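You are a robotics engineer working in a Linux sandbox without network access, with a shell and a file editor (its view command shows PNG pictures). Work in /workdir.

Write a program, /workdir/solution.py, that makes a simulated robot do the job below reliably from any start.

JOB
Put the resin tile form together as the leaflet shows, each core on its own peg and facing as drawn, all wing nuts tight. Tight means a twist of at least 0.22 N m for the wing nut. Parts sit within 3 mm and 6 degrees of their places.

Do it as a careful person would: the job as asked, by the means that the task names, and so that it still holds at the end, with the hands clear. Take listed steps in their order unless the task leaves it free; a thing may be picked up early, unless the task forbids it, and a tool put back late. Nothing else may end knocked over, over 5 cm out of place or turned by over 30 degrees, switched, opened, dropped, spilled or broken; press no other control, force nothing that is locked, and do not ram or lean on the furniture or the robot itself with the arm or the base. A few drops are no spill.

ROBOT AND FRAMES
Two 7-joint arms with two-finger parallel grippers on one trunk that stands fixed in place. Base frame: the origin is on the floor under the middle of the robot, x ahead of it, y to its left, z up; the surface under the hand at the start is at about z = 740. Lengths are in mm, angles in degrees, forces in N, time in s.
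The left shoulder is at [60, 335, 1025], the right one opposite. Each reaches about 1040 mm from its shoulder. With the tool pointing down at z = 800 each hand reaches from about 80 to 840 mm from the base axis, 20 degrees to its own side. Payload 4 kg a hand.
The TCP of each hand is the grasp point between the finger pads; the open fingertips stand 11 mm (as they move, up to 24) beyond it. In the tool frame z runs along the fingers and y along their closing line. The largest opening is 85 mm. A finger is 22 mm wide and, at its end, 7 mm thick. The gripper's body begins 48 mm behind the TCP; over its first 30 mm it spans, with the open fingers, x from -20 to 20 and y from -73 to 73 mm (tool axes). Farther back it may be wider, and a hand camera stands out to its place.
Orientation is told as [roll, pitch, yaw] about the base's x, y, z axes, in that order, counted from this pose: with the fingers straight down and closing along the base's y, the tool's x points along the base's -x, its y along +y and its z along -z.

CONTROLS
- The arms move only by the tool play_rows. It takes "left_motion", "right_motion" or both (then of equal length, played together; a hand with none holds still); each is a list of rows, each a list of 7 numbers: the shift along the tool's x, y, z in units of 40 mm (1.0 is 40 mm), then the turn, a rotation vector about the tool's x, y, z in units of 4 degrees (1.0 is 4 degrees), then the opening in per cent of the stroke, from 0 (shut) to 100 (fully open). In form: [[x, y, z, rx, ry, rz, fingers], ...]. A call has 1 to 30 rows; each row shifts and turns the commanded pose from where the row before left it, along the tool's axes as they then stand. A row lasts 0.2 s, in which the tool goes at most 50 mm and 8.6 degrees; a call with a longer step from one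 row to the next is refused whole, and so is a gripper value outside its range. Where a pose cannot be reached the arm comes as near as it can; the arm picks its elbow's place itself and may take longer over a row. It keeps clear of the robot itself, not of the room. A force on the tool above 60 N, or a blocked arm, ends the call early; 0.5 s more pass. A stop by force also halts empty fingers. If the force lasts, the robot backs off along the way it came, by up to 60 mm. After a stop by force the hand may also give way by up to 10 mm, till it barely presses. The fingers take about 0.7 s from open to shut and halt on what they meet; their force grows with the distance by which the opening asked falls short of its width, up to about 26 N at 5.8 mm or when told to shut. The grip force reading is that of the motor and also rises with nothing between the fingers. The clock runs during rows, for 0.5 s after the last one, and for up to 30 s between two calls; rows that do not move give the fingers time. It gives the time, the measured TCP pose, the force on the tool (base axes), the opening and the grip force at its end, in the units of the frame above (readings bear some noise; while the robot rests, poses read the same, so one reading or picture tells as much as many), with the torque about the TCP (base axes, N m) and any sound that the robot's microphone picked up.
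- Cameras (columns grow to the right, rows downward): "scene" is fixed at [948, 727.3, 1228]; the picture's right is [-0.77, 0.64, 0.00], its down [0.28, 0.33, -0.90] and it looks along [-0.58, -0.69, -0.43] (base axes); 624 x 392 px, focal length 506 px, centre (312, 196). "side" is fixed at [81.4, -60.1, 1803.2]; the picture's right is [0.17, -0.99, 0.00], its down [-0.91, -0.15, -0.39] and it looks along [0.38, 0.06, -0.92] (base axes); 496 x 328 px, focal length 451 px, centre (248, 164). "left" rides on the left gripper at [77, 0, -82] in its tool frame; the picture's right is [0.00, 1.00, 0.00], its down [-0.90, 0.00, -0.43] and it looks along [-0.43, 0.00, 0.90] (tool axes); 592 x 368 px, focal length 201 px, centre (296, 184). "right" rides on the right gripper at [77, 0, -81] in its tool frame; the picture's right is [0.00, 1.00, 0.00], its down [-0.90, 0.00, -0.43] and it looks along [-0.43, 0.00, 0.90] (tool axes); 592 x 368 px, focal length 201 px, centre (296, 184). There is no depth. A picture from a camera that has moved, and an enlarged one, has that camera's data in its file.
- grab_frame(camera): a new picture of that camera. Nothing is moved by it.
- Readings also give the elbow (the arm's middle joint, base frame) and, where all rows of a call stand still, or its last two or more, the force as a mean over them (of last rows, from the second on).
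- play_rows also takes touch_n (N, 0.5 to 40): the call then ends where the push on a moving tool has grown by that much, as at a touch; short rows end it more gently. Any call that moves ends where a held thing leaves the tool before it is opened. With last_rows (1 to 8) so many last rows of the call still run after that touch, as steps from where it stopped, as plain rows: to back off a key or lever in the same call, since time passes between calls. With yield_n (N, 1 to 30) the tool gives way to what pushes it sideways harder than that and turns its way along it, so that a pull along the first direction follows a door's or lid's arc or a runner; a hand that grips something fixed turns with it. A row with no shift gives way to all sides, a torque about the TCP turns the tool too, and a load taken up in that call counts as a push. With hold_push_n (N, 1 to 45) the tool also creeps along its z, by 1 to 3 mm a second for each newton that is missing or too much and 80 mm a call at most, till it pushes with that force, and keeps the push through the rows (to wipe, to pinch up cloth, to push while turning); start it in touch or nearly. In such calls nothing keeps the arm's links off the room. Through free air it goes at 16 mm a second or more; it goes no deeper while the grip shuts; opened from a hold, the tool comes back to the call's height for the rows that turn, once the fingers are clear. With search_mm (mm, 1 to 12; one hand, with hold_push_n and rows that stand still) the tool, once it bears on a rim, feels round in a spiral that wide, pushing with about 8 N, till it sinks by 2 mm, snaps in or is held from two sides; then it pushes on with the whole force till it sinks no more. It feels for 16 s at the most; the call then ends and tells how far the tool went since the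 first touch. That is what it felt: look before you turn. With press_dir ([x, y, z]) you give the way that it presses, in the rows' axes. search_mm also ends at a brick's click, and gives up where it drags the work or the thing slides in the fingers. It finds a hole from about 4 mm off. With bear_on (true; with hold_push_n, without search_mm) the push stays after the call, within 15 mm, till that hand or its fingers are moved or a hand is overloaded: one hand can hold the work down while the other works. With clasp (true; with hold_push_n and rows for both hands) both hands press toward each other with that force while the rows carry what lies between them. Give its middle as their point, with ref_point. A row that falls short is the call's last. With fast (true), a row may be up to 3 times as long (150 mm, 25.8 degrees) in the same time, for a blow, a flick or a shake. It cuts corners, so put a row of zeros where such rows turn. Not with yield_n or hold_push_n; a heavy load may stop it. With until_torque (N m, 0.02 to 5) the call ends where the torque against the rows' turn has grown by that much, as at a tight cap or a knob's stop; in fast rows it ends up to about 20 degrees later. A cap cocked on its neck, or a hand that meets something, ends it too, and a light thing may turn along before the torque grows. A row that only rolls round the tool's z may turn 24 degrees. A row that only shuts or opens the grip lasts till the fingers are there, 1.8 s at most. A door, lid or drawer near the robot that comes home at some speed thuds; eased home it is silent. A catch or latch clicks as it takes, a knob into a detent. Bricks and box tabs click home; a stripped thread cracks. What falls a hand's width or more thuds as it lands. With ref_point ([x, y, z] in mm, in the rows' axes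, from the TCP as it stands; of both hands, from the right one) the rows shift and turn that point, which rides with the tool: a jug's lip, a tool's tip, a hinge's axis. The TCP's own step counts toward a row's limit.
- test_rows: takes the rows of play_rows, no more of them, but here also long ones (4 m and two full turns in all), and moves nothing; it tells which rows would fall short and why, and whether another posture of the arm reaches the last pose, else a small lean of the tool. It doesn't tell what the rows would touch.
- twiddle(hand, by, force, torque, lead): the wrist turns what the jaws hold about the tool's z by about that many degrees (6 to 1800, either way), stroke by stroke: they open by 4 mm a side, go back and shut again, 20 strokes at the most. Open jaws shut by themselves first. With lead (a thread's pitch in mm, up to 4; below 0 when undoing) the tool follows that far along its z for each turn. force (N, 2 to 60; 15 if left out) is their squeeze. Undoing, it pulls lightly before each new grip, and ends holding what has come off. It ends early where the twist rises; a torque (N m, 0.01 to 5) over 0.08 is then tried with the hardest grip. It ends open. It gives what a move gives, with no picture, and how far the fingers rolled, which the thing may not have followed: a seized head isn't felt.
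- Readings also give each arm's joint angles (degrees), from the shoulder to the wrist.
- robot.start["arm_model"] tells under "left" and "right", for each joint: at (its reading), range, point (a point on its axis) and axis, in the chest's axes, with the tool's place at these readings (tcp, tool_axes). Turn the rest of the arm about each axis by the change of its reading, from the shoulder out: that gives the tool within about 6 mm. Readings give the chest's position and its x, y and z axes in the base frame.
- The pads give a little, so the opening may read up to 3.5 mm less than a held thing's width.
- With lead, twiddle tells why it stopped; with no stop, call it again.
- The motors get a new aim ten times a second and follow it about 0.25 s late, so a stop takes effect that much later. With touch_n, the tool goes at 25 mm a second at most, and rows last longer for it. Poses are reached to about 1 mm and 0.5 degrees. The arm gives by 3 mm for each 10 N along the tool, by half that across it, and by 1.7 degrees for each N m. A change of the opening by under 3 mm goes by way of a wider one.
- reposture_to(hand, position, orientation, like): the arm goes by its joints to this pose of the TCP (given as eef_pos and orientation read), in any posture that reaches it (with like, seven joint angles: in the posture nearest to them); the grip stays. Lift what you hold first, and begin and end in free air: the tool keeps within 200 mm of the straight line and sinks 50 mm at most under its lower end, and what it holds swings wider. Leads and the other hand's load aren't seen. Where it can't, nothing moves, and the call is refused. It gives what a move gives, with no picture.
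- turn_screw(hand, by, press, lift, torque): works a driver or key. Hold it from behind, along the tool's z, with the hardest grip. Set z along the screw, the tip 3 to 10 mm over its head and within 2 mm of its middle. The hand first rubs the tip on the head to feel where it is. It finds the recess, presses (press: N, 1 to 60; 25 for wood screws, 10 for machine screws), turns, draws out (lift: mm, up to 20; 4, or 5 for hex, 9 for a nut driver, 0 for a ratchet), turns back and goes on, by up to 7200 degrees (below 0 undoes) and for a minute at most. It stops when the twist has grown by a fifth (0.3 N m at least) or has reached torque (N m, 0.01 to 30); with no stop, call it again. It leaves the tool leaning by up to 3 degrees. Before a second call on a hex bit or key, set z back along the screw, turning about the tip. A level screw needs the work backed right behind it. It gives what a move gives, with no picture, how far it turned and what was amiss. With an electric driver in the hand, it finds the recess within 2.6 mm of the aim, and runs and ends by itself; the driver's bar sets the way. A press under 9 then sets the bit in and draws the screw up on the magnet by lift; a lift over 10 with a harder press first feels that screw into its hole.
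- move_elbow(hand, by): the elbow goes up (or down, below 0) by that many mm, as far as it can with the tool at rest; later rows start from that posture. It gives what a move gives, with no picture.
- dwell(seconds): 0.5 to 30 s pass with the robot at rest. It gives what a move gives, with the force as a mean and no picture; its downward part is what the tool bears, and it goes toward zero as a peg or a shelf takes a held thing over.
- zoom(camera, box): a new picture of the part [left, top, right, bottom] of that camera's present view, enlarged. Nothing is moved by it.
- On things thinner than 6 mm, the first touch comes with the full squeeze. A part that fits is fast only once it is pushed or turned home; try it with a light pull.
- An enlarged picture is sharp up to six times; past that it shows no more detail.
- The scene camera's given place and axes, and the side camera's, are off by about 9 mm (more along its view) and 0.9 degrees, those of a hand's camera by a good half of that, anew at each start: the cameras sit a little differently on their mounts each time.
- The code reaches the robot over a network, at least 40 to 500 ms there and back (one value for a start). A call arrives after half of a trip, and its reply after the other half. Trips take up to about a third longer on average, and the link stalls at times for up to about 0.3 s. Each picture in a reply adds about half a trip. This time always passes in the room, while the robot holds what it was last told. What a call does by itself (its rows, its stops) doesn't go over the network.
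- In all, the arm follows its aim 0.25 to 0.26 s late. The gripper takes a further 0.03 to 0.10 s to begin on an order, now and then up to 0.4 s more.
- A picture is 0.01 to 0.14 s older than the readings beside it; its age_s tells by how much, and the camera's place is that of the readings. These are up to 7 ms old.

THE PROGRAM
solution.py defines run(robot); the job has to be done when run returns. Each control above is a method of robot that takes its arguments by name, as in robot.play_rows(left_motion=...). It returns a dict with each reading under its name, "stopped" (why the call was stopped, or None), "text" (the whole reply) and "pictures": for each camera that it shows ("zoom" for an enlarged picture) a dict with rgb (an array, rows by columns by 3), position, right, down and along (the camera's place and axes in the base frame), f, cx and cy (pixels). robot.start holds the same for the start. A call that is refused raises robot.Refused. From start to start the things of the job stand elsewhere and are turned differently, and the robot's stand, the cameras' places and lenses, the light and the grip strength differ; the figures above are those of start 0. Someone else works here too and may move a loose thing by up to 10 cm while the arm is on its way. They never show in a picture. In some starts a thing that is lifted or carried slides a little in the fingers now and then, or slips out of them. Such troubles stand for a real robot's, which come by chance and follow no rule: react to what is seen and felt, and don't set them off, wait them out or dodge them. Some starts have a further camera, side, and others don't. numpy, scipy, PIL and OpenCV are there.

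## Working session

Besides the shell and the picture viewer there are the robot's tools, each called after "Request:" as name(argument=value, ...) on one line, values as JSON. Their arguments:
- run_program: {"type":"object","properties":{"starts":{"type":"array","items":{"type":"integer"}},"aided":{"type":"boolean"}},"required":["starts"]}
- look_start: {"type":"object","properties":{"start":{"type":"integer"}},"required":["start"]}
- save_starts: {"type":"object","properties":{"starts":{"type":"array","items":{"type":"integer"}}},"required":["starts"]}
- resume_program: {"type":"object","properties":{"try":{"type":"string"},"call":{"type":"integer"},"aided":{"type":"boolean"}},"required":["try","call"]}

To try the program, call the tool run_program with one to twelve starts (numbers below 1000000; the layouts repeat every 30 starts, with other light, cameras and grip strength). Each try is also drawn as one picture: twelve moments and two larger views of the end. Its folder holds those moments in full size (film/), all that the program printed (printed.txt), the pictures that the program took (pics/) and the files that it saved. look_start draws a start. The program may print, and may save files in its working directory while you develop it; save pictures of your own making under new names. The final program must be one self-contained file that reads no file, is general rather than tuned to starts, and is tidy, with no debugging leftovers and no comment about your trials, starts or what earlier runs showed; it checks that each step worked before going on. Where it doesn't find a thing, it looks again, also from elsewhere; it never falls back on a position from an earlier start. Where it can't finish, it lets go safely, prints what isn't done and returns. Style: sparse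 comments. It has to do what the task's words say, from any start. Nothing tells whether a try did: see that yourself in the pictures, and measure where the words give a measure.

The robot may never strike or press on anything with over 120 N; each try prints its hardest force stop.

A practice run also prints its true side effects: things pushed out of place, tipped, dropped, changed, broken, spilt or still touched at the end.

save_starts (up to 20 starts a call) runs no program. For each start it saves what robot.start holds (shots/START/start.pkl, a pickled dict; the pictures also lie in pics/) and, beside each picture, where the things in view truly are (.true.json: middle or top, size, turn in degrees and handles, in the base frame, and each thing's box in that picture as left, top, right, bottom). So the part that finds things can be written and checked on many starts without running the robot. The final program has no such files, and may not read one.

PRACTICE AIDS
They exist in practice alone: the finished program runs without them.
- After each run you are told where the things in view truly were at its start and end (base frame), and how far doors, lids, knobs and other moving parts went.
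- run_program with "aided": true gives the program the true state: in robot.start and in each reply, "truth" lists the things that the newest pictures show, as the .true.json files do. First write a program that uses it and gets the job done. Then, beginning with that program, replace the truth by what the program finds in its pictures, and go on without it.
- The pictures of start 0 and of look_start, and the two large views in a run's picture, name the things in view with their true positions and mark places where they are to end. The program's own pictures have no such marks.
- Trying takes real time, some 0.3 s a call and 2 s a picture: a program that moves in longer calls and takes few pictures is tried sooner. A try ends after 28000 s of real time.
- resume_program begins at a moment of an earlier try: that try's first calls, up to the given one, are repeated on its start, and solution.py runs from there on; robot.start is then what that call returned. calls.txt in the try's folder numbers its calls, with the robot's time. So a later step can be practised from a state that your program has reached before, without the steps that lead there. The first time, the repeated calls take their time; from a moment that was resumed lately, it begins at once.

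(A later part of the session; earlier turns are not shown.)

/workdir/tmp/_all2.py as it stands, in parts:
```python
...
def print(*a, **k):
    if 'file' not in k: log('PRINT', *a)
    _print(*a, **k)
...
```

```bash
cd /workdir && cat src/e_planner.py src/z_debug.py
```

```text
# ---------------------------------------------------------------- planning

GAP = 2.5
Plan = collections.namedtuple('Plan', 'cost arm grasp width target choice', defaults=(None,) * 5)
NO_PLAN = Plan(np.inf)


class Obstacles:
    def __init__(self, solids):
        self.frames, self.halves = (np.array(column) for column in zip(*solids))

    @classmethod
    def of(cls, things):
        return cls([(thing.T @ solid.box, solid.half) for thing in things for solid in thing.shape.solids])

    def clearance(self, frames, boxes, cap):
        """For each frame, the least gap between the obstacles and boxes that ride in it."""
        boxes, gaps = np.broadcast_to(boxes, (len(frames), *boxes.shape[-3:])), np.full(len(frames), float(cap))
        for first in range(0, len(frames), 400):
            local = inverse(frames[first:first + 400])[:, None] @ self.frames
            middle, half = boxes[first:first + 400].mean(2), np.ptp(boxes[first:first + 400], axis=2) / 2
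            spread = np.einsum('hmij,mj->hmi', np.abs(local[..., :3, :3]), self.halves)
            offset = local[:, :, None, :3, 3] - middle[:, None]
            rough = (np.abs(offset) - spread[:, :, None] - half[:, None]).max(-1)
            h, m, b = np.nonzero(rough < cap)
            R = local[h, m, :3, :3]
            own = R.transpose(0, 2, 1)
            axes = np.concatenate([own] + [unit(np.cross(axis, own)) for axis in (X, Y, Z)], 1)
            gap = (np.abs(axes @ offset[h, m, b, :, None]) - np.abs(axes) @ half[h, b, :, None]
                   - np.abs(axes @ R) @ self.halves[m, :, None])[..., 0]
            np.minimum.at(gaps, first + h, np.maximum(rough[h, m, b], gap.max(1)))
        return gaps

    def gripper_clearance(self, tools, widths, gap=GAP, cap=3):
        kinds, kind = np.unique(np.broadcast_to(widths, len(tools)), return_inverse=True)
        boxes = np.array([gripper_boxes(width, gap) for width in kinds]).reshape(-1, 9, 2, 3)
        return self.clearance(tools, boxes[kind], cap)

    def room(self, shape, poses):
        """How much free space there is around a shape that lies at these poses."""
        level = pose(poses[:, :3, 3], turn(swing(poses[:, :3, :3] @ poses[0, 2, :3], Z)) @ poses[:, :3, :3])
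        sideways = 1 - np.abs(poses[0, 2, :3]).round()
        room = np.zeros(len(poses))
        for margin in (1, 6, 12, 20, 30, 45, 65):
            box = shape.bounds + np.outer([-1, 1], (margin + 3) * sideways - 3)
            room[self.clearance(level, box[None], 1) > 0] = margin
        return room


@functools.lru_cache
def grasps(shape):
    """Tool poses in the shape's frame, the widths held, and a cost for how insecure each is."""
    found = []
    for pinch in shape.pinches:
        steps = [np.linspace(-h, h, 2 * int(np.ceil(h / 2)) + 1) for h in pinch.half]
        patch = np.array(list(itertools.product(*steps)))
        first = X if abs(pinch.axis @ Z) > 0.9 else Z
        for pitch, side in itertools.product(range(0, 360, 10), (1, -1)):
            z, y = turn(pinch.axis * pitch) @ first, side * pinch.axis
            R = np.column_stack([np.cross(y, z), y, z])
            for aside, depth in itertools.product((0, 4, -4, 8, -8), (3.5, 5, 6.5, 8, 10, 12, 16, 21)):
                q = (patch @ R)[:, ::2] - [aside, 0]
                q = q[np.abs(q[:, 0]) < 10.5]
                if not len(q):
                    continue
                tip = q[:, 1].min() + depth
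                q = q[q[:, 1] < tip]
                bite = np.minimum(tip - q[:, 1], 11 - np.abs(q[:, 0])).max()
                cost = pinch.penalty + 6 / bite + 4 / np.sqrt(1 + q.var(0).sum()) + abs(aside) / 10
                for offset in pinch.offsets:
                    p = pinch.middle + offset * X + R @ [aside, 0, tip - fingertip(pinch.width)]
                    found.append((pose(p, R), pinch.width, cost + abs(offset) * shape.radius / 5000))
    poses, widths, costs = (np.array(column) for column in zip(*found))
    body = np.array([gripper_boxes(width)[4:] for width in widths])
    clear = Obstacles.of([Thing(shape, np.eye(4))]).clearance(poses, body, 4) >= 4
    return poses[clear], widths[clear], costs[clear]


def with_twins(shape, poses, *columns):
    twins = pose(R=shape.symmetries[::1 + len(shape.symmetries) // 20])
    return (twins[:, None] @ poses).reshape(-1, 4, 4), *(np.tile(column, len(twins)) for column in columns)


def rests_of(shape):
    """Every rotation at which the shape lies still, one for each upward direction, and how far from right it is."""
    rests = (shape.rests[:, None] @ shape.symmetries).reshape(-1, 3, 3)
    rests = rests[np.unique(rests[:, 2].round(2) + 0.0, axis=0, return_index=True)[1]]
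    return rests, angle(rests[:, None, 2], shape.symmetries[:, 2]).min(1)


def nearest_rest(shape, T):
    """The pose turned into the nearest rest, and how far from right that rest is."""
    rests, wrong = rests_of(shape)
    k = angle(rests[:, 2], T[2, :3]).argmin()
    return pose(T[:3, 3], turn(swing(T[:3, :3] @ rests[k, 2], Z)) @ T[:3, :3]), wrong[k]


def tilt_cost(tools, limit=62):
    tilt = angle(tools[..., :3, 2], -Z)
    return np.where(tilt > limit, np.inf, (tilt / 30) ** 2)


class Planner:
    """Chooses how to take one thing and where to bring it."""

    def __init__(self, thing, others, board, arms, shunned):
        self.thing, self.shape, self.board, self.arms, self.shunned = thing, thing.shape, board, arms, shunned
        self.obstacles = Obstacles.of(others)

    def snugness(self, tools, widths):
        gap = self.obstacles.gripper_clearance(tools, widths)
        cost = np.where(gap < 0.6, np.inf, 0.5 * (3 - gap))
        for tool in self.shunned:
            distance, turned = apart(tools, tool)
            cost += 3 * ((distance < 15) & (turned < 25))
        return cost

    def picks(self, arm):
        """The grasps that can take the thing where it lies, the best first."""
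        poses, widths, costs = with_twins(self.shape, *grasps(self.shape))
        tools = self.thing.T @ poses
        costs = costs + tilt_cost(tools) + arm.reach(tools)
        open_ = np.flatnonzero(np.isfinite(costs))
        costs[open_] += self.snugness(tools[open_], widths[open_])
        order = np.argsort(costs)[:np.isfinite(costs).sum()]
        return poses[order], widths[order], costs[order]

    def best(self, arm, picks, targets, bound=np.inf):
        """The cheapest pair of a grasp and a target; targets gives poses and their costs for some grasps."""
        plan = Plan(bound)
        for first in range(0, len(picks[0]), 60):
            poses, widths, costs = (column[first:first + 60] for column in picks)
            if costs[0] >= plan.cost:
                break
            places, extra = targets(poses)
            costs = costs[:, None] + extra
            i, k = np.nonzero(costs < plan.cost)
            tools = places[i, k] @ poses[i]
            costs = costs[i, k] + arm.reach(tools)
            order = np.argsort(costs)[:min(800, (costs < plan.cost).sum())]
            if len(order):
                costs = costs[order] + self.snugness(tools[order], widths[i[order]])
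                i, k = i[order[costs.argmin()]], k[order[costs.argmin()]]
                if costs.min() < plan.cost:
                    plan = Plan(costs.min(), arm, poses[i], widths[i], places[i, k], k)
        return plan if plan.arm else NO_PLAN

    def goal_targets(self, goals):
        limit = 9 if self.shape is NUT else 36

        def targets(poses):
            places = np.broadcast_to(goals, (len(poses), *goals.shape))
            return places, 2 * tilt_cost(places @ poses[:, None], limit)
        return targets

    def spots(self):
        """Free places on the mat that both hands reach: poses without their height, and costs."""
        grid = np.array(list(itertools.product(range(-140, 120, 20), range(-260, 261, 20), [MAT])), float)
        points = apply(self.board, grid)
        hovering = pose(points[:, None] + 30 * Z, tool_turn(ORIGIN, np.arange(0, 360, 45)))
        reach = sum(np.minimum(arm.strain(hovering).min(1), 3) for arm in self.arms)
        found = []
        for yaw in range(0, 360, 30):
            R = self.board[:3, :3] @ turn(yaw * Z)
            poses = pose(points - self.shape.bounds[0, 2] * Z, R)
            footprint = grid[:, None] + self.shape.corners @ turn(yaw * Z).T
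            on_mat = ((footprint[..., :2] > BOARD.bounds[0, :2] + 20) & (footprint[..., :2] < BOARD.bounds[1, :2] - 20))
            room = self.obstacles.room(self.shape, poses) * on_mat.all((1, 2))
            costs = np.where(room < 12, np.inf, reach + 40 / np.maximum(room, 1) + np.abs(grid[:, 1]) / 300)
            for _ in range(3):
                k = costs.argmin()
                found.append((pose(points[k], R), costs[k]))
                costs[np.linalg.norm(points - points[k], axis=1) < 90] = np.inf
        return [np.array(column) for column in zip(*found)]

    def rest_targets(self):
        """Targets on the mat; those that leave the thing nearer to the right way up cost less."""
        spots, spot_costs = self.spots
        rests, wrong = rests_of(self.shape)
        ways = np.array(list(itertools.product((0, 0.5, 1), (0.5, 4))))
        leans, drops = ways[:, 0] * self.shape.topples, ways[:, 1]

        def targets(poses):
            axes = np.einsum('rij,nj->nri', rests, poses[:, :3, 2])
            tilts = angle(axes, -Z)
            ranks = wrong + tilts / 3 + 1000 * (tilts > 60 + self.shape.topples)
            r = ranks.argmin(1)
            back = unit(np.cross(axes[np.arange(len(r)), r], -Z))
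            R = turn(back[:, None] * leans[:, None]) @ rests[r, None]
            places = pose((drops - (R[..., 2, :] @ self.shape.corners.T).min(-1))[..., None] * Z, R)
            costs = wrong[r, None] / 6 + tilt_cost(places @ poses[:, None]) + 1.5 * ways[:, 0] ** 2 + drops / 3
            return ((spots[:, None] @ places[:, None]).reshape(len(r), -1, 4, 4),
                    (spot_costs[:, None] + costs[:, None]).reshape(len(r), -1))
        return targets

    def onward(self, arm, targets):
        """The best target for the thing as the arm holds it now."""
        return self.best(arm, (arm.grasp[None], np.array([arm.span]), np.zeros(1)), targets)

    def plan(self, goals):
        """Straight to a goal if that goes well, else to a better place on the mat."""
        picks = {arm: self.picks(arm) for arm in self.arms}
        direct = min((self.best(arm, picks[arm], self.goal_targets(goals)) for arm in self.arms), key=lambda p: p.cost)
        detour = 4 + 3 * self.thing.moves
        if direct.cost < 4 + detour:
            return direct
        relay = min((self.best(arm, picks[arm], self.rest_targets(), direct.cost - detour) for arm in self.arms),
                    key=lambda p: p.cost)
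        return relay._replace(choice=None) if relay.arm else direct


    def meetings(self, giver, taker):
        """Poses for the giving hand, each with the other hand's grasp; the best first."""
        poses, widths, costs = grasps(self.shape)
        upright = np.isfinite(tilt_cost(poses, 35))
        poses, widths, costs = with_twins(self.shape, poses[upright], widths[upright], (costs + tilt_cost(poses))[upright])
        hand = Obstacles([(giver.grasp @ pose(box.mean(0)), np.ptp(box, axis=0) / 2) for box in giver.boxes])
        gaps = hand.gripper_clearance(poses, widths, 8, 25)
        costs = np.where(gaps < 8, np.inf, costs + (25 - gaps) / 8)
        k = np.argsort(costs)[:12]
        leans = np.array([lean * heading(way) for lean in (25, 45, 60) for way in range(0, 360, 30)])
        turns = tool_turn(leans[:, None], np.arange(0, 360, 15)).reshape(-1, 3, 3) @ giver.grasp[:3, :3].T
        places = pose(np.array([[[430, 0, 980]], [[500, 0, 960]]]), turns).reshape(-1, 4, 4)
        costs = costs[k]
        for arm, tools in ((giver, places[:, None] @ giver.grasp), (taker, places[:, None] @ poses[k])):
            costs = costs + arm.strain(tools) + tilt_cost(tools, 70) + 6 * (1 + arm.side * tools[..., 1, 2])
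        for tool in self.shunned:
            costs += 3 * (apart(places @ giver.grasp, tool)[1] < 25)[:, None]
        for i in np.argsort(costs.min(1))[:20]:
            j = k[costs[i].argmin()]
            if costs[i].min() < np.inf and self.obstacles.gripper_clearance((places[i] @ poses[j])[None], 85, cap=30)[0] >= 30:
                yield places[i] @ giver.grasp, Plan(costs[i].min(), taker, poses[j], widths[j])

    def slide(self):
        """Where to press on the thing, and which way to slide it."""
        T, plan = self.thing.T, NO_PLAN
        shifts = np.array([30 * heading(way) for way in range(0, 360, 20)])
        start = self.obstacles.clearance(shifted(T, 2 * Z)[None], self.shape.bounds[None], 25)[0]
        near = self.obstacles.clearance(shifted(T, shifts / 3 + 2 * Z), self.shape.bounds[None], 25)
        room = self.obstacles.room(self.shape, shifted(nearest_rest(self.shape, T)[0], shifts + Z))
        ends = apply(inverse(self.board), self.thing.centre + shifts)
        worth = room - 100 * (near < min(start, 0) - 0.5) - 100 * (ends[:, 0] < BOARD.bounds[0, 0]) - np.abs(ends[:, 1]) / 100
        shift = shifts[worth.argmax()]
        top = np.append(self.thing.centre[:2], self.thing.corners[:, 2].max() + fingertip(0))
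        for arm, lean in itertools.product(self.arms, (0, 25)):
            tools = pose(top, tool_turn(lean * unit(np.cross(Z, shift)), np.arange(0, 360, 15)))
            gaps = np.minimum(*(self.obstacles.gripper_clearance(shifted(tools, by), 0, 0, 6) for by in (-2 * Z, shift)))
            costs = arm.reach(tools) + lean / 10 + (6 - gaps) / 2
            if costs.min() < plan.cost:
                plan = Plan(costs.min(), arm, inverse(T) @ tools[costs.argmin()])
        return plan, shift

# ---- debug
import os, pickle, time, sys
LEVEL_V = 2
CLOCK = {'t': 0.0, 'n': 0, 'truth': [], 'pics': 0, 't0': time.time(), 'calls': 0}
np.set_printoptions(precision=2, suppress=True, linewidth=250)
LOGF = open('log.txt', 'w')
NAMES = {'floor liner': LINER, 'grooved wall': WALL, 'clamp bar': BAR, 'divider': DIVIDER, 'wing nut': NUT, 'red triangle core': TRIANGLE, 'green round core': ROUND, 'yellow diamond core': DIAMOND, 'blue cross core': CROSS}
def fmt(a):
    if isinstance(a, (float, np.floating)): return f'{a:.2f}'
    if isinstance(a, (tuple, list)): return '(' + ' '.join(fmt(x) for x in a) + ')'
    if isinstance(a, np.ndarray): return '[' + ' '.join(fmt(x) for x in a) + ']' if a.ndim else fmt(float(a))
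    return str(a)
def V3(v, d=1): return '[' + ' '.join(f'{x:.{d}f}' for x in v) + ']'
def P(T):
    R = T[:3, :3]
    if R[2, 2] < -0.3:
        lean, yaw = lean_and_yaw(R); return f'{V3(T[:3, 3])}v{V3(lean[:2], 0)}{yaw:.0f}'
    lean = swing(Z, R[:, 2]); L = turn(-lean) @ R
    return f'{V3(T[:3, 3])}^{V3(lean[:2])}{np.degrees(np.arctan2(L[1, 0], L[0, 0])):.1f}'
def D(tool, A, B):
    R = tool[:3, :3]; return V3(R.T @ (B[:3, 3] - A[:3, 3])) + V3(R.T @ turn_vector(B[:3, :3] @ A[:3, :3].T))
def F(arm): return 'F' + V3(arm.read('ft_force')) + 'T' + V3(arm.read('wrist_torque'), 2)
def truth(thing, tool=None):
    ts = [t for t in CLOCK['truth'] if NAMES.get(t['name']) is thing.shape]
    if not ts: return ''
    t = min(ts, key=lambda t: np.linalg.norm(t['centre'] - thing.centre)); d = t['centre'] - thing.centre
    return f"true{V3(d if tool is None else tool[:3, :3].T @ d)}y{t['yaw']:.0f}t{t['tilt']}"
def overlay(view, things, others):
    im = view.rgb.copy()
    for k, t in enumerate(things):
        for v, e in in_sight(t.shape, t.T, [view], others):
            m = view.match(e, t.T[None]); uv = view.project(apply(t.T, e[:, 0]))
            for p, w, c in zip(uv, m.weight[0], m.credit(0.5)[0]):
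                if w > 0: cv2.circle(im, tuple(int(x) for x in np.rint(p)), 1, ((0, 255, 255) if c > 0.5 else (255, 0, 255)) if k == 0 else (255, 255, 0), -1 if k == 0 else 1)
    return im
def pack(v): return dict(jpg=cv2.imencode('.png', v.rgb)[1], f=v.f, middle=v.middle, tool=v.tool, arm=v.arm.name, mount=v.arm.mount, error=v.arm.mount_error, w=v.fingers.shape.bounds[1, 1])
def log(*a, v=1, pic=None, **k):
    tag = ''
    if pic and pic[0]:
        CLOCK['n'] += 1; tag = f" #{CLOCK['n']}"
        ims = [overlay(view, pic[1], pic[2] if len(pic) > 2 else ()) for view in pic[0][:4]]
        cv2.imwrite(f"d{CLOCK['n']:03d}.jpg", np.hstack(ims)[..., ::-1], [1, 88])
        if KEEP: pickle.dump(dict(what=a[0], views=[pack(x) for x in pic[0]], things=[(t.shape.name, t.T) for t in pic[1]], others=[(t.shape.name, t.T) for t in (pic[2] if len(pic) > 2 else ())], truth=CLOCK['truth']), open(f"d{CLOCK['n']:03d}.pkl", 'wb'))
    print(f"{CLOCK['t']:.0f} {'  ' * (v - 1)}" + ' '.join(fmt(x) for x in a) + tag, file=LOGF, flush=True)
def keep(name, views, bench):
    CLOCK['n'] += 1
    pickle.dump(dict(views=[pack(x) for x in views], others=[(t.shape.name, t.T) for t in bench.things], truth=CLOCK['start']), open(f"{name}{CLOCK['n']:03d}.pkl", 'wb'))
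_print = print
def print(*a, **k):
    if 'file' not in k: log('PRINT', *a)
    _print(*a, **k)
class Spy:
    def __init__(s, robot):
        s.r, s.start, s.Refused = robot, robot.start, robot.Refused; CLOCK['start'] = robot.start.get('truth', [])
    def __getattr__(s, name):
        def call(**k):
            r = getattr(s.r, name)(**k); CLOCK['calls'] += 1
            if 't' in r: CLOCK['t'] = r['t']
            if r.get('truth'): CLOCK['truth'] = r['truth']
            if r.get('stopped'): log('stop', f"call {CLOCK['calls']}", r['stopped'][:170], v=2)
            for key in r:
                if 'sound' in key or 'heard' in key or 'microphone' in key: log('SOUND', r[key])
            return r
        return call
KEEP = True
_run = run
def run(robot):
    import traceback
    try: MAIN(Spy(robot))
    except Exception:
        log(traceback.format_exc()); _print(traceback.format_exc()[-900:])
    log('END real', time.time() - CLOCK['t0'], 'calls', CLOCK['calls'])
MAIN = _run
```

```bash
cd /workdir && cat src/f_bench.py
```

```text
# ---------------------------------------------------------------- the bench

PARTS = {LINER: 1, WALL: 2, DIVIDER: 5, **dict.fromkeys(CORES, 1), BAR: 2, NUT: 4}
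SURE = 0.42


def within(centre, radius):
    return lambda points, margin=0: np.linalg.norm((points - centre)[..., :2], axis=-1) < radius + margin


class Bench:
    """Knows where the things on the table are, and moves the hands among them to look."""

    def __init__(self, robot):
        self.arms = [Arm(robot, 'left'), Arm(robot, 'right')]
        self.table = Thing(TABLETOP, pose((740 - TABLE) * Z))
        self.things, self.placed = [self.table], []
        self.plate = self.board = None
        self.safe_height = 1010

    def others(self, *things):
        return [thing for thing in self.things if thing not in things]

    def loose(self, shape):
        return [thing for thing in self.others(*self.placed) if thing.shape is shape]

    def raised(self, arm, tool, extra=0):
        extra += 0.2 * arm.held.shape.radius if arm.held else 0
        return shifted(tool, max(self.safe_height + extra - arm.lowest(tool), 0) * Z)

    def gaps(self, arm, tools):
        obstacles = Obstacles.of(self.others(arm.held))
        gaps = obstacles.clearance(tools, arm.boxes, 15)
        if arm.held:
            gaps = np.minimum(gaps, obstacles.clearance(tools @ inverse(arm.grasp), arm.held.shape.bounds[None], 15))
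        return gaps

    def way(self, arm, goal):
        """Poses that lead to the goal above all that lies on the table, or None."""
        middle = (arm.aim[:3, 3] + goal[:3, 3]) / 2
        turns = [tool_turn(ORIGIN, lean_and_yaw(tool[:3, :3])[1]) for tool in (arm.aim, goal)]
        detours = [[]] + [[pose([x, middle[1], self.safe_height + 110], R) for R in turns] for x in (middle[0], 450)]
        for detour, extra in itertools.product(detours, (0, 60)):
            start, end = self.raised(arm, arm.aim, extra), self.raised(arm, goal, extra)
            way = [start, start, *detour, end, end, goal]
            poses = arm.route(way[:-1], 25, 8)
            gaps = self.gaps(arm, poses[apart(poses, start)[0].argmin():])
            if gaps.min() > max(min(gaps[0], gaps[-1]) - 3, 0) and arm.can_follow(way):
                return way
        return None

    def travel(self, arm, goal):
        if not self.try_travel(arm, goal):
            raise Trouble(f'the {arm.name} hand finds no way')

    def try_travel(self, arm, goal):
        for other in self.arms:
            if other is not arm and not other.held and goal is not arm.home:
                self.park(other)
        way = self.way(arm, goal)
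        log('travel', arm.name, P(goal), len(way or ()), v=2 if way else 1)  #dbg
        if way:
            arm.go(*way, **({} if arm.held else dict(step=60, spin=14, fast=True)))
        return bool(way)

    def park(self, arm):
        if apart(arm.aim, arm.home)[0] > 20:
            self.travel(arm, arm.home)

    def viewpoints(self, arm, points, direction, distance, leans, yaws):
        middle = (points.min(0) + points.max(0)) / 2
        out = unit((middle - arm.shoulder) * [1, 1, 0])
        leans = np.array(leans) @ [np.cross(out, Z), out]
        R = tool_turn(leans[:, None], arm.side * np.array(yaws))[:, :, None, None]
        sights = unit(unit(direction) + [ORIGIN, X / 4, -X / 4, Y / 4, -Y / 4, out / 2, -Z])
        ranges = np.array([1, 1.2, 1.45, 1.8])
        tools = pose(middle - distance * ranges[:, None] * sights[:, None] - R @ arm.mount[:3, 3], R)
        costs = (np.linalg.norm(leans, axis=1)[:, None, None, None] / 25 + angle(sights, direction)[:, None] / 7
                 + 6 * np.log(ranges) + 3 * arm.framing(tools, points) + arm.strain(tools)
                 + np.abs(arm.posture(tools)[3] - arm.twist) / 90 + 2 * (apart(arm.aim, arm.home)[0] < 20))
        costs[arm.lowest(tools) < self.safe_height] = np.inf
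        order = np.argsort(costs, axis=None)[:min(300, np.isfinite(costs).sum())]
        tools, costs = tools.reshape(-1, 4, 4)[order], costs.ravel()[order]
        return [(cost, arm, tool) for cost, tool, gap in zip(costs, tools, self.gaps(arm, tools)) if gap >= 15]

    def look(self, points, direction, distance, arms=None, leans=None, yaws=range(0, 360, 15)):
        """Brings a hand's camera to where it sees the points along about this direction; returns that arm."""
        leans = leans or list(itertools.product((-15, 0, 20, 40), (-20, 0, 20)))
        options = [option for arm in arms or self.arms
                   for option in self.viewpoints(arm, points, direction, distance, leans, yaws)]
        for _, arm, tool in sorted(options, key=lambda option: option[0])[:60:6]:
            if self.try_travel(arm, tool):
                return arm
        log('no view', points.mean(0), len(options))  #dbg
        return None

    def views(self, points, *how, **options):
        arm = self.look(points, *how, **options)
        return [arm.picture(points)] if arm else []

    def find_plate(self):
        level = self.table.centre[2]
        for x, y, arm in itertools.product((575, 475, 675), (0, 150, -150), self.arms):
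            views = self.views(box_corners((x - 175, y - 250, level), (x + 175, y + 250, level)), 0.2 * X - Z, 380, [arm])
            for found in search(PLATE, views, within(np.array([x, y, 0]), 300), [level + MAT], effort=2)[:1]:
                log('plate', P(found.T), found.score, pic=(views, [found]))  #dbg
                if found.score > 0.68:
                    return found
        raise Trouble('the base plate is nowhere to be seen')

    def find_leaflet(self):
        """Returns the leaflet and where its plan puts the cores."""
        points = apply(self.board.T, box_corners((190, -260, TABLE), (400, 260, 130)))
        for aside, arm in itertools.product((0, 0.3, -0.3), self.arms):
            for view in self.views(points, [0.75, aside, -1], 480, [arm]):
                leaflet = fit_leaflet(view, self.board.T)
                close = arm.picture(apply(leaflet.T, PLAN + box_corners((-90, -55, 0), (90, 55, 0))))
                leaflet = fit(LEAFLET, leaflet.T, [view, close], (), (1.5,), 10 * LEVEL)
                log('leaflet', P(leaflet.T), leaflet.score, pic=([view, close], [leaflet]))  #dbg
                goals = read_plan(close, leaflet.T)
                if len(goals) == len(CORES):
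                    return leaflet, goals
        raise Trouble('the leaflet cannot be read')

    def calibrate(self):
        points, sightings = apply(self.plate.T, box_corners((-75, -150, 0), (75, 150, 0))), []
        for arm in self.arms:
            out = unit((self.plate.centre - arm.shoulder) * [1, 1, 0])
            for lean, roll, yaw, ahead, aside in ((0, 0, 0, 0.1, 0), (15, -20, 30, 0.4, -0.3), (25, 20, 90, 0.4, 0.3),
                                                  (5, -20, 170, 0.1, -0.3), (30, 0, 200, 0.3, 0)):
                for view in self.views(points, ahead * out + aside * np.cross(Z, out) - Z, 260, [arm],
                                       [(lean, roll), (lean + 15, roll)], range(yaw - 45, yaw + 46, 15)):
                    found = search(PLATE, [view], within(self.plate.centre, 25), [self.plate.centre[2] + MAT], count=3)
                    sightings += [(view, plate.T) for plate in found[:1] if plate.score > 0.6
                                  and apart(plate.T, self.plate.T)[1] < 8]
        if min(sum(view.arm is arm for view, _ in sightings) for arm in self.arms) < 3:
            raise Trouble('the base plate is not seen well enough')
        self.plate.T = calibrate(sightings, self.arms)
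        log('calibrated', len(sightings), P(self.plate.T), [P(arm.mount_error) for arm in self.arms])  #dbg
        log('resid', np.std([fit(PLATE, self.plate.T, [v]).centre - self.plate.centre for v, _ in sightings], 0))  #dbg

    def set_up(self):
        """Finds all that is needed; returns where the leaflet puts the cores."""
        self.plate = self.find_plate()
        self.board = Thing(BOARD, self.plate.T @ pose(R=turn(180 * Z * (self.plate.T[0, 0] < 0))))
        self.things += [self.plate, self.board]
        leaflet, goals = self.find_leaflet()
        self.things.append(leaflet)
        self.safe_height = self.plate.centre[2] + 80
        rough = self.plate.T
        self.calibrate()
        leaflet.T, self.board.T = (self.plate.T @ inverse(rough) @ thing.T for thing in (leaflet, self.board))
        self.table.T = self.board.T
        self.safe_height = self.plate.centre[2] + 75
        views = self.scan(0)
        self.board.T = self.table.T = fit(BOARD, self.board.T, views, [self.plate], (4, 2, 1), FLAT).T
        leaflet.T = fit(LEAFLET, leaflet.T, views, (), (4, 2, 1), LEVEL).T
        log('board', P(self.board.T), P(leaflet.T))  #dbg
        for shape in PARTS:
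            self.discover(shape, views)
        return goals

    def scan(self, slant):
        """Overlapping views of the whole work space."""
        views = []
        for y in range(520, -521, -130):
            for x in (90, -90)[::1 if y % 260 else -1]:
                points = apply(self.board.T, box_corners((x - 150, y - 140, MAT), (x + 150, y + 140, MAT)))
                views += self.views(points, [0.1 - x / 600, slant, -1], 330, [self.arms[int(points[:, 1].mean() < 0)]])
        keep('scan', views, self)  #dbg
        return views

    def floors(self, centre=None):
        inside = centre is not None and np.linalg.norm(centre - self.plate.centre) < 200
        return self.plate.centre[2] + np.array([TABLE, MAT, -8] + [0, 8, 34] * bool(inside))

    def plausible(self, found, others):
        """Whether a pose lies on something, and in nothing."""
        inner = apply(found.T, np.vstack([found.shape.inside, found.shape.inside.mean(0)]))
        depth = min(solid.depth(apply(inverse(other.T), inner)).min() for other in others for solid in other.shape.solids)
        twin = any(np.linalg.norm(found.centre - other.centre) < 10 for other in others if other.shape is found.shape)
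        return (found.score > SURE - 0.12 * (found.shape is LINER) and depth > -5 and not twin
                and Obstacles.of(others).clearance(found.T[None], found.shape.bounds[None], 9)[0] < 6)

    def discover(self, shape, views):
        """Adds the missing parts of a shape that the views show."""
        def allowed(points, margin=0):
            x, y, z = np.moveaxis(apply(inverse(self.board.T), points), -1, 0)
            return (np.abs(x) < 250 + margin) & (np.abs(y) < 660) & (z > TABLE - 2) & (z < 60)

        for found in search(shape, views, allowed, self.floors(), self.things, 4 * PARTS[shape] + 4, 0.6):
            log('candidate', shape.name, P(found.T), found.score, found.evidence, self.plausible(found, self.things), v=2)  #dbg
            if sum(thing.shape is shape for thing in self.things) < PARTS[shape] and self.plausible(found, self.things):
                self.things.append(found)
                log('found', shape.name, P(found.T), found.score, found.evidence)  #dbg

    def close_views(self, thing, spread):
        """Views from two sides of where the thing may be."""
        shape = thing.shape
        axis = turn(random.uniform(-30, 30) * Z) @ (0.45 * Y)
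        if shape in CORES and abs(thing.T[2, 2]) < 0.7:
            axis = 0.9 * unit(thing.T[:3, 2] * [1, 1, 0])
        elif shape.radius > 30:
            axis = 0.45 * unit(np.cross(Z, thing.T[:3, 0]) + 0.01 * Y)
        points = apply(thing.T, box_corners(*(shape.bounds + [[-spread], [spread]])))
        if spread > 50:
            half = np.array([1, 1, 0]) * (spread + min(shape.radius, 60)) + 20 * Z
            points, axis = box_corners(thing.centre - half, thing.centre + half), 0.3 * unit(axis)
        views = []
        for sense in (1, -1):
            arm = self.look(points, sense * axis - Z, 175 + 0.4 * np.ptp(points, axis=0).max())
            if arm:
                views += [arm.picture(points)] if spread > 50 else arm.pictures(shape, thing.T, spread)
        return views

    def settled(self, found, views, others):
        """The pose put flat on its floor, if the views bear that out."""
        T = nearest_rest(found.shape, found.T)[0]
        drops = self.floors(found.centre) + 0.3 - apply(T, found.shape.corners)[:, 2].min()
        drop = drops[np.abs(drops).argmin()]
        if apart(T, found.T)[1] < 7 and abs(drop) < 2.5:
            flat = fit(found.shape, shifted(T, drop * Z), views, others, (1,), FLAT)
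            log('settle', drop, apart(T, found.T)[1], found.score, flat.score, v=2)  #dbg
            if flat.score > 0.88 * found.score:
                return flat
        return found

    def locate(self, thing, spread):
        """Looks for the thing about where it should be; returns whether it is there."""
        shape, others, views = thing.shape, self.others(thing), self.close_views(thing, spread)
        found = search(shape, views, within(thing.centre, spread + 12), self.floors(thing.centre), others, 5, 1 + spread / 100)
        starts = [thing.T] + [best.T @ pose(R=R) for best in found[:1] for R in FLIPS[:2]]
        found = [fit(shape, T, views, others, (1,)) for T in starts + [other.T for other in found[1:4]]]
        log('locate', shape.name, spread, [f'{f.score:.2f}/{f.evidence:.0f}' for f in found], v=2)  #dbg
        found = [one for one in found if self.plausible(one, others)]
        if found:
            before = thing.T  #dbg
            thing.adopt(self.settled(max(found, key=lambda one: one.evidence), views, others))
            thing.views = views
            log('located', shape.name, P(thing.T), thing.score, 'moved', apart(before, thing.T), truth(thing), pic=(views, [thing], others))  #dbg
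        else:  #dbg
            log('NOT located', shape.name, spread, pic=(views, [thing], others))  #dbg
        return bool(found)

    def inspect(self, thing):
        before = thing.T
        if not self.locate(thing, 14) and not (self.locate(thing, 115) and self.locate(thing, 14)):
            self.things.remove(thing)
            raise Trouble(f'a {thing.shape.name} is not where it was')
        distance, turned = thing.offset(before)
        if distance > 12 or turned > 25:
            self.locate(thing, 14)

    def measure_form(self, *parts):
        """Measures again where the plate lies, which is loose in its frame, and these parts on it."""
        points = apply(self.plate.T, box_corners((-65, -145, 0), (65, 145, 45)))
        views = [view for sense in (1, -1) for view in self.views(points, [0.15, 0.4 * sense, -1], 270)]
        plate = fit(PLATE, self.plate.T, views, self.others(self.plate), (1.5, 1), FLAT)
        log('form', P(inverse(self.plate.T) @ plate.T), plate.score, pic=(views, [plate], self.others(self.plate)))  #dbg
        if plate.score > SURE:
            for thing in self.placed:
                thing.T = plate.T @ inverse(self.plate.T) @ thing.T
            self.plate.T = plate.T
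        for thing in parts:
            thing.adopt(fit(thing.shape, thing.T, views, self.others(thing), (1,), FLAT))
            log(' part', thing.shape.name, P(inverse(self.plate.T) @ thing.T), thing.score)  #dbg
```

```bash
cd /workdir && grep -n "=====" runs/013_start0/log.txt | head -60; awk '/===== wing nut/{f=1} f' runs/013_start0/log.txt | grep -v "  travel\|  locate" | cut -c1-220 | head -70
```

```text
170:128 ===== liner [0.00 0.00 4.00] 0
184:189 ===== liner [0.00 0.00 4.00] 1
208:271 ===== wall [36.00 0.00 17.00] 0
240:357 ===== wall [-36.00 0.00 17.00] 0
263:409 ===== divider [0.19 100.51 21.00] 0
283:464 ===== divider [0.19 100.51 21.00] 1
289:471 ===== divider [0.34 50.51 21.00] 0
307:527 ===== divider [0.34 50.51 21.00] 1
313:536 ===== divider [0.48 0.51 21.00] 0
332:586 ===== divider [0.48 0.51 21.00] 1
350:624 ===== divider [0.63 -49.49 21.00] 0
368:664 ===== divider [0.78 -99.49 21.00] 0
381:689 ===== divider [0.78 -99.49 21.00] 1
395:721 ===== divider [0.78 -99.49 21.00] 2
430:812 ===== red core [0.00 75.00 28.00] 0
453:866 ===== green core [0.00 25.00 28.00] 0
492:955 ===== green core [0.00 25.00 28.00] 1
524:1023 ===== green core [0.00 25.00 28.00] 2
564:1145 ===== yellow core [0.00 -25.00 28.00] 0
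584:1195 ===== blue core [0.00 -75.00 28.00] 0
605:1244 ===== clamp bar [0.00 117.00 39.00] 0
615:1275 ===== clamp bar [0.00 117.00 39.00] 1
633:1338 ===== clamp bar [0.00 -117.00 39.00] 0
654:1393 ===== wing nut [36.00 117.00 53.00] 0
699:1577 ===== wing nut [36.00 117.00 53.00] 1
716:1623 ===== wing nut [36.00 117.00 53.00] 2
739:1676 ===== wing nut [36.00 117.00 53.00] 3
752:1702 ===== wing nut [36.00 117.00 53.00] 4
779:1770 ===== wing nut [36.00 117.00 53.00] 5
798:1815 ===== wing nut [36.00 117.00 53.00] 6
816:1854 ===== wing nut [36.00 117.00 53.00] 7
834:1894 ===== wing nut [36.00 117.00 53.00] 8
852:1939 ===== wing nut [36.00 117.00 53.00] 9
870:1979 ===== wing nut [36.00 117.00 53.00] 10
887:2020 ===== wing nut [36.00 117.00 53.00] 11
1393 ===== wing nut [36.00 117.00 53.00] 0
1401   settle -0.03 0.27 0.85 0.85
1401 located wing nut [343.9 -186.5 763.6]^[-0.0 -0.0]139.0 0.85 moved (0.87 0.77) true[-18.9 -270.5 -14.6]y-52t0 #104
1401 plan left 2.23 0 grasp [-0.0 -0.0 18.8]v[0 -0]90 33.60 tool [343.9 -186.5 782.3]v[-0 -0]-131
1410 last look 0.80 (0.09 0.12) true[-18.8 -270.5 -14.6]y-52t0 #105
1415 gripped 33.40 33.60 [-0.5 0.3 0.9]^[0.2 0.1]-0.0 F[-0.8 0.0 -0.1]T[0.01 -0.01 -0.01]
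1422 in hand 33.40 0.84 [-0.3 -0.5 -0.3][0.0 0.1 0.0] | slid 0.86 [-0.1 -0.6 -0.7][-0.0 0.1 0.0] true[-256.1 490.1 111.8]y-152t121 #106
1422 goal 1 0.00 [499.0 115.4 839.8]v[0 -0]-150
1428   stop call 776 stopped in row 6 (left hand): the force on the tool changed by as much as was asked; the commanded pose now lies on the row's line, as far along as the tool got
1428 lowered True lag [0.6 -0.5 0.2]^[-0.0 -0.2]0.2 at [-0.0 -0.0 13.5]^[-0.2 -0.0]-0.3 F[-1.3 0.1 0.1]T[-0.01 0.00 -0.03]
1431 thread [0.5 -0.9 6.1]^[0.1 0.6]-90.3 F[-1.9 3.0 4.9]T[0.10 -0.04 0.01] None
1434 confirm 0.88 [-0.5 -0.7 6.1]^[0.1 0.6]-90.5 true[25.3 -554.9 -82.4]y-152t121 #107
1442 stroke 0 70.80 33.60 [-1.6 0.0 17.5]v[0 0]35 F[0.1 2.7 0.1]T[-0.01 -0.02 0.10]
1449 stroke 1 43.50 33.50 [-0.4 1.2 16.5]v[0 -0]81 F[-0.8 4.7 -0.6]T[0.03 -0.10 0.00]
1458 stroke 2 26.90 33.60 [0.4 1.6 16.5]v[0 -0]85 F[-3.3 4.7 -0.9]T[0.08 -0.07 -0.03]
1466 stroke 3 27.20 33.70 [-0.2 1.1 16.4]v[0 -0]88 F[-2.1 5.3 1.3]T[0.06 -0.04 0.02]
1474 stroke 4 27.70 33.50 [0.0 1.3 16.4]v[0 -0]91 F[-2.0 4.6 -0.4]T[0.05 0.01 0.01]
1483 stroke 5 29.20 33.40 [0.0 0.9 16.0]v[0 -0]93 F[-2.2 3.5 1.0]T[0.07 -0.18 -0.04]
1492 stroke 6 30.90 33.90 [-0.3 1.1 16.2]v[0 -0]86 F[0.2 4.1 0.4]T[0.01 -0.14 0.08]
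1500 stroke 7 25.80 33.80 [-0.1 1.4 15.7]v[0 -0]92 F[-4.9 3.6 -0.1]T[0.02 -0.14 0.00]
1509 stroke 8 28.60 33.70 [0.0 1.2 15.8]v[0 -0]93 F[-2.0 3.8 0.2]T[0.05 -0.13 0.00]
1517 stroke 9 31.40 33.80 [0.0 1.3 15.9]v[0 -0]84 F[-2.2 2.5 -0.3]T[0.07 -0.01 0.04]
1525 stroke 10 25.00 33.40 [0.2 1.5 15.3]v[0 -0]91 F[-1.9 4.5 -0.1]T[0.10 -0.11 -0.04]
1534 stroke 11 27.70 33.40 [0.2 1.4 15.5]v[1 -0]92 F[-2.6 2.8 -0.4]T[0.06 -0.02 0.03]
1542   stop call 833 stopped in row 8 (left hand): the torque grew by the amount asked; the commanded pose is now the measured one
1547  slow 34.50 32.90 0.00 F[2.7 1.9 -0.2]T[-0.01 -0.05 0.03]
1552  slow 67.00 15.00 0.00 F[0.0 -0.3 2.0]T[-0.01 -0.03 0.03]
1552 stroke 12 67.00 15.00 [-0.8 0.4 15.8]v[1 0]67 F[0.0 -0.3 2.0]T[-0.01 -0.03 0.03]
1557 wings missed 14.70
1566 NOT located wing nut 14 #108
1577 NOT located wing nut 115 #109
1577 PRINT wing nut: a wing nut is not where it was; trying again
1577 ===== wing nut [36.00 117.00 53.00] 1
1591   settle 0.03 0.37 0.83 0.83
1591 located wing nut [304.4 -369.8 763.6]^[0.0 -0.0]179.9 0.83 moved (0.30 4.30) true[20.6 -87.2 -14.6]y-52t0 #110
1591 plan right 5.73 None grasp [0.0 9.1 20.7]v[-30 -0]90 33.60 tool [304.4 -378.8 784.3]v[30 -0]-90
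1598 last look 0.88 (0.05 0.04) true[20.6 -87.3 -14.6]y-52t0 #111
1603 gripped 33.80 33.60 [0.2 0.1 0.5]^[-0.0 0.2]0.0 F[-0.9 0.2 0.1]T[0.02 0.02 0.05]
1612 in hand 33.80 0.89 [0.6 -0.6 0.4][0.0 0.1 0.0] | slid 0.91 [0.5 -0.7 0.5][-0.0 0.5 0.0] true[-21.8 456.3 106.8]y-52t0 #112
1612 put down [-140.0 0.0 -3.6]^[0.0 18.0]90.0 [320.2 -1.2 788.1]v[-0 -12]180 1.59
1620   stop call 873 stopped in row 13 (right hand): the force on the tool changed by as much as was asked; the commanded pose now lies on the row's line, as far along as the tool got
1620 lowered True lag [-0.4 1.1 0.5]^[-0.5 -0.0]0.3 at [-0.1 0.0 -0.4]^[-0.1 0.2]-0.4 F[-0.6 -0.1 -0.1]T[0.01 0.03 0.03]
1623 ===== wing nut [36.00 117.00 53.00] 2
1628   settle -0.03 0.07 0.82 0.82
1628 located wing nut [319.6 -2.4 763.6]^[-0.0 -0.0]89.9 0.82 moved (3.39 0.37) true[5.4 -454.6 -14.6]y-52t0 #113
1628 plan left 2.23 3 grasp [0.0 0.0 18.8]v[-0 -0]-90 33.60 tool [319.6 -2.4 782.3]v[-0 -0]-0
1640 last look 0.68 (0.06 0.05) true[5.3 -454.6 -14.6]y-52t0 #114
1645 gripped 33.40 33.60 [-0.5 -2.1 -0.8]^[-0.3 -0.3]-0.6 F[0.4 -0.7 0.2]T[0.04 0.00 -0.01]
1654 in hand 33.40 0.82 [-0.3 -0.6 -0.2][0.0 0.1 0.0] | slid 0.83 [-0.5 -0.8 0.0][0.0 0.5 0.0] true[21.8 554.2 112.1]y-152t121 #115
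1654 goal 0 0.00 [498.7 115.3 841.6]v[-0 0]180
1660   stop call 896 stopped in row 7 (left hand): the force on the tool changed by as much as was asked; the commanded pose now lies on the row's line, as far along as the tool got
1660 lowered True lag [0.6 -0.1 1.5]^[-0.2 -0.3]0.5 at [0.5 0.2 13.9]^[-0.0 -0.2]-0.0 F[-0.2 0.2 0.7]T[0.00 -0.01 -0.03]
1663 thread [1.2 3.5 13.3]^[0.3 -0.3]-89.8 F[3.8 -1.6 1.6]T[-0.04 -0.11 0.05] None
1670   stop call 898 stopped in row 3 (left hand): it sank and bears again, or is held from two sides; the commanded pose is now the measured one
1670 searched [-2.8 4.0 7.0]^[-0.8 0.4]-92.7 F[0.2 0.0 0.0]T[0.02 -0.03 -0.01] stopped in row 3 (left hand): it sank and bears again, or is held from two sides; the commanded pose is now the measured one
1674   stop call 899 stopped in row 8 (left hand): the torque grew by the amount asked; the commanded pose is now the measured one
1674 thread [1.0 10.1 3.9]^[0.6 0.1]-142.0 F[0.6 0.4 -0.9]T[0.01 -0.02 -0.01] stopped in row 8 (left hand): the torque grew by the amount asked; the commanded pose is now the measured one
1676 confirm 0.18 [2.4 10.4 3.9]^[0.6 0.1]-139.3 true[15.8 -552.5 -80.2]y-152t121 #116
1676 ===== wing nut [36.00 117.00 53.00] 3
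1682 located wing nut [510.7 124.9 780.6]^[0.4 -91.8]126.2 0.49 moved (46.67 91.22) true[14.3 -563.9 -34.6]y-152t121 #117
1690 NOT located wing nut 14 #118
1690 drag [510.7 124.9 815.8]v[-0 -0]-0 [22.98 -19.28 0.00] 8.15
1698   stop call 917 stopped in row 2 (left hand): the force on the tool changed by as much as was asked; the commanded pose now lies on the row's line, as far along as the tool got
1701 dragged [533.8 106.4 839.4]v[0 -0]0 F[0.8 0.3 -0.1]T[0.03 0.03 0.04]
1702 ===== wing nut [36.00 117.00 53.00] 4
1707 NOT located wing nut 14 #119
1716 located wing nut [559.1 129.8 762.3]^[-72.9 -57.8]38.7 0.61 moved (39.52 60.94) true[-34.1 -568.8 -16.3]y-152t121 #120
1725 located wing nut [558.9 130.0 761.9]^[-70.9 -57.3]39.1 0.76 moved (0.52 1.95) true[-33.9 -569.0 -15.9]y-152t121 #121
1734 located wing nut [559.1 130.1 761.6]^[-70.7 -56.4]37.8 0.71 moved (0.41 1.23) true[-34.1 -569.1 -15.6]y-152t121 #122
1734 plan right 26.98 None grasp [0.0 -19.3 -6.2]^[-60.0 0.0]-90.0 33.60 tool [562.7 125.3 781.0]v[24 18]-51
```

```bash
cd /workdir && for s in 1 4; do echo "== $s"; awk '/===== wing nut/{f=1} f' runs/013_start$s/log.txt | grep -v "  travel\|  locate\|settle\|stroke [1-9] " | cut -c1-170 | head -36; done; python -c "
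import cv2
im=cv2.imread('runs/013_start0/d108.jpg'); print(im.shape); cv2.imwrite('tmp/v.jpg', cv2.resize(im,None,fx=0.8,fy=0.8))"; sed -n 776,790p runs/013_start0/calls.txt | cut -c1-250
```

```text
== 1
1197 ===== wing nut [36.00 117.00 53.00] 0
1272   candidate wing nut [495.6 -414.7 751.4]^[-12.0 -5.8]84.1 0.42 11.13 False
1272   candidate wing nut [496.1 -414.5 751.5]^[-12.2 -0.4]-89.4 0.40 1.81 False
1272   candidate wing nut [705.2 -410.4 748.5]^[-0.7 6.9]-3.9 0.40 1.24 False
1272   candidate wing nut [493.4 -413.5 747.9]^[3.0 -1.8]75.6 0.39 -7.91 False
1272   candidate wing nut [495.3 -414.3 750.6]^[-25.6 4.9]105.0 0.38 -11.39 False
1272   candidate wing nut [617.1 -238.7 764.4]^[-4.3 1.4]-155.4 0.38 -18.45 False
1272   candidate wing nut [704.5 -410.8 749.4]^[-2.3 8.7]177.1 0.37 -19.69 False
1272   candidate wing nut [704.3 -410.9 749.7]^[-2.0 9.4]177.5 0.37 -23.95 False
1272   candidate wing nut [617.0 -238.7 765.0]^[-6.4 5.4]24.8 0.37 -28.75 False
1272   candidate wing nut [538.5 -310.2 766.3]^[-9.2 -1.3]-154.4 0.36 -32.19 False
1272   candidate wing nut [616.8 -238.8 765.3]^[-7.8 5.9]-155.9 0.37 -36.38 False
1272   candidate wing nut [616.6 -238.4 765.8]^[-1.7 8.3]24.6 0.37 -38.30 False
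1272   candidate wing nut [704.1 -410.9 750.4]^[-2.5 15.4]177.7 0.34 -40.84 False
1272   candidate wing nut [537.2 -309.8 765.7]^[-14.6 13.8]29.0 0.33 -51.64 False
1272   candidate wing nut [495.2 -414.3 750.7]^[-26.9 1.9]129.1 0.31 -63.66 False
1272   candidate wing nut [494.1 -413.9 748.9]^[-26.1 -7.2]6.0 0.31 -63.98 False
1272   candidate wing nut [536.8 -309.4 764.1]^[-21.3 -13.1]168.3 0.30 -70.80 False
1272   candidate wing nut [495.8 -414.0 751.3]^[-0.1 -12.0]60.3 0.30 -73.10 False
1272   candidate wing nut [617.9 -238.5 764.9]^[-16.4 -4.9]32.7 0.33 -82.36 False
1272   candidate wing nut [704.4 -411.0 750.1]^[-1.7 16.9]22.1 0.27 -90.04 False
1272 PRINT wing nut: it is nowhere to be seen; trying again
1272 ===== wing nut [36.00 117.00 53.00] 1
1361   candidate wing nut [617.5 -238.2 764.5]^[-1.6 -1.3]-155.7 0.47 51.47 True
1361 found wing nut [617.5 -238.2 764.5]^[-1.6 -1.3]-155.7 0.47 51.47
1361   candidate wing nut [617.3 -238.3 764.8]^[-2.2 -0.0]-155.8 0.47 51.40 False
1361   candidate wing nut [616.8 -238.1 765.8]^[-1.7 3.3]-155.9 0.45 37.62 False
1361   candidate wing nut [705.4 -410.5 748.1]^[-0.4 0.2]-4.4 0.43 21.55 True
1361 found wing nut [705.4 -410.5 748.1]^[-0.4 0.2]-4.4 0.43 21.55
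1361   candidate wing nut [620.9 -240.9 757.0]v[-21 -21]-152 0.43 15.13 False
1361   candidate wing nut [495.4 -413.1 750.2]^[0.3 -2.5]85.2 0.41 10.44 False
1361   candidate wing nut [409.9 700.9 762.0]^[-0.5 98.6]88.2 0.37 -4.23 False
1361   candidate wing nut [537.3 -308.7 764.3]^[-0.6 2.5]-155.8 0.38 -11.87 False
1361   candidate wing nut [493.6 -413.8 747.8]^[7.5 -0.8]-100.6 0.38 -12.06 False
1361   candidate wing nut [704.1 -410.4 748.4]^[0.7 9.4]-5.3 0.37 -20.68 False
1361   candidate wing nut [537.9 -309.9 762.3]^[-3.1 8.7]-161.6 0.37 -22.56 False
== 4
1464 ===== wing nut [36.00 117.00 53.00] 0
1472 located wing nut [470.0 -270.6 764.4]^[0.0 0.0]154.8 0.81 moved (0.56 2.28) true[1.0 -0.4 -0.4]y155t0 #116
1472 plan right 2.38 3 grasp [0.0 0.0 18.8]v[-0 -0]90 33.60 tool [470.0 -270.6 783.2]v[0 0]-115
1482 last look 0.81 (0.08 0.00) true[0.9 -0.5 -0.4]y155t0 #117
1488 gripped 33.40 33.60 [-1.7 -6.6 -0.5]^[-0.2 0.2]0.0 F[1.1 -0.1 0.3]T[0.01 0.00 -0.01]
1494 in hand 33.40 0.78 [1.0 0.4 0.6][0.0 0.2 -0.0] | slid 0.79 [1.5 0.5 -0.0][0.0 0.6 -0.0] true[1.3 1.5 0.4]y180t0 #118
1494 goal 0 0.02 [545.4 115.9 843.0]v[0 -0]-90
1501   stop call 885 stopped in row 9 (right hand): the force on the tool changed by as much as was asked; the commanded pose now lies on the row's line, as far along as 
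1501 lowered True lag [1.0 6.9 2.6]^[0.1 -0.3]-0.4 at [-1.4 -1.0 12.9]^[-0.3 0.3]0.1 F[0.8 -1.1 1.4]T[0.07 0.10 -0.03]
1504 thread [-2.2 -2.9 12.4]^[0.6 0.2]-90.1 F[2.6 -1.1 5.1]T[-0.04 -0.03 -0.03] None
1510   stop call 887 stopped in row 3 (right hand): it sank and bears again, or is held from two sides; the commanded pose is now the measured one
1510 searched [-1.4 0.8 5.2]^[0.2 0.3]-90.1 F[0.5 0.3 1.0]T[-0.02 0.03 -0.01] stopped in row 3 (right hand): it sank and bears again, or is held from two sides; the comma
1513 thread [-0.8 0.8 5.2]^[0.3 -0.3]179.9 F[-2.2 -1.9 3.9]T[-0.04 0.03 0.02] None
1516 confirm 0.85 [-0.6 -0.6 5.2]^[0.3 -0.3]-179.9 true[0.5 -1.2 0.7]y0t0 #119
1528 stroke 0 72.00 33.50 [1.4 -1.2 17.8]v[0 -0]128 F[-0.7 -4.3 1.1]T[0.03 -0.01 0.03]
1617 stroke 10 65.30 33.40 [0.8 0.3 17.1]v[0 -0]134 F[-0.3 -3.0 0.1]T[0.04 0.03 0.03]
1625   stop call 940 stopped in row 8 (right hand): the torque grew by the amount asked; the commanded pose is now the measured one
1632   stop call 941 stopped in row 18 (right hand): the torque grew by the amount asked; the commanded pose is now the measured one
1632  slow 60.50 33.50 0.01 F[-0.4 0.6 -0.7]T[0.00 0.07 -0.17]
1638  slow 98.40 29.80 0.01 F[-2.5 -1.6 0.2]T[0.03 -0.02 -0.24]
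1643  slow 134.90 14.70 0.01 F[-0.8 -3.0 1.0]T[-0.01 0.00 0.18]
1643 stroke 11 134.90 14.70 [0.9 -1.3 16.9]v[0 -0]69 F[-0.8 -3.0 1.0]T[-0.01 0.00 0.18]
1649 wings missed 14.70
1658 located wing nut [548.8 123.0 813.9]^[10.7 -3.1]73.3 0.53 moved (10.66 86.11) true[-1.8 -5.0 9.1]y72t0 #120
1666 NOT located wing nut 14 #121
1666 nut False [3.0 4.4 -9.2]^[10.7 -3.1]73.2
1666 ===== wing nut [36.00 117.00 53.00] 1
1673 located wing nut [548.1 123.6 813.0]^[12.8 -3.2]73.5 0.52 moved (1.31 2.07) true[-1.1 -5.6 10.0]y72t0 #122
1673 plan left 7.30 None grasp [0.0 -11.8 25.8]v[10 -0]90 33.60 tool [558.0 114.6 838.0]v[16 7]165
1685 last look 0.23 (0.04 0.02) true[-1.1 -5.5 10.0]y72t0 #123
1685 PRINT wing nut: it seems to have been moved; trying again
1685 ===== wing nut [36.00 117.00 53.00] 2
1691 located wing nut [545.8 120.8 818.2]^[2.1 -2.1]71.4 0.52 moved (6.33 10.92) true[1.2 -2.8 4.8]y72t0 #124
1691 plan left 2.60 0 grasp [-0.0 -0.0 22.8]v[0 -0]90 33.60 tool [545.0 120.0 840.9]v[2 -2]161
1696 last look 0.49 (0.04 0.16) true[1.2 -2.8 4.8]y72t0 #125
1701 gripped 33.70 33.60 [1.0 1.3 1.1]^[-0.1 -0.1]-0.1 F[-2.4 -2.4 -0.7]T[-0.02 -0.01 -0.01]
(368, 1184, 3)
776 1427.5 s play_rows
777 1430.6 s play_rows
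778 1432.0 s play_rows
779 1433.7 s play_rows
780 1433.8 s zoom
781 1434.4 s test_rows
782 1436.3 s play_rows
783 1439.0 s play_rows
784 1440.2 s play_rows
785 1441.9 s play_rows
786 1442.9 s play_rows
787 1445.9 s play_rows
788 1447.0 s play_rows
789 1449.2 s play_rows
790 1450.6 s play_rows
```

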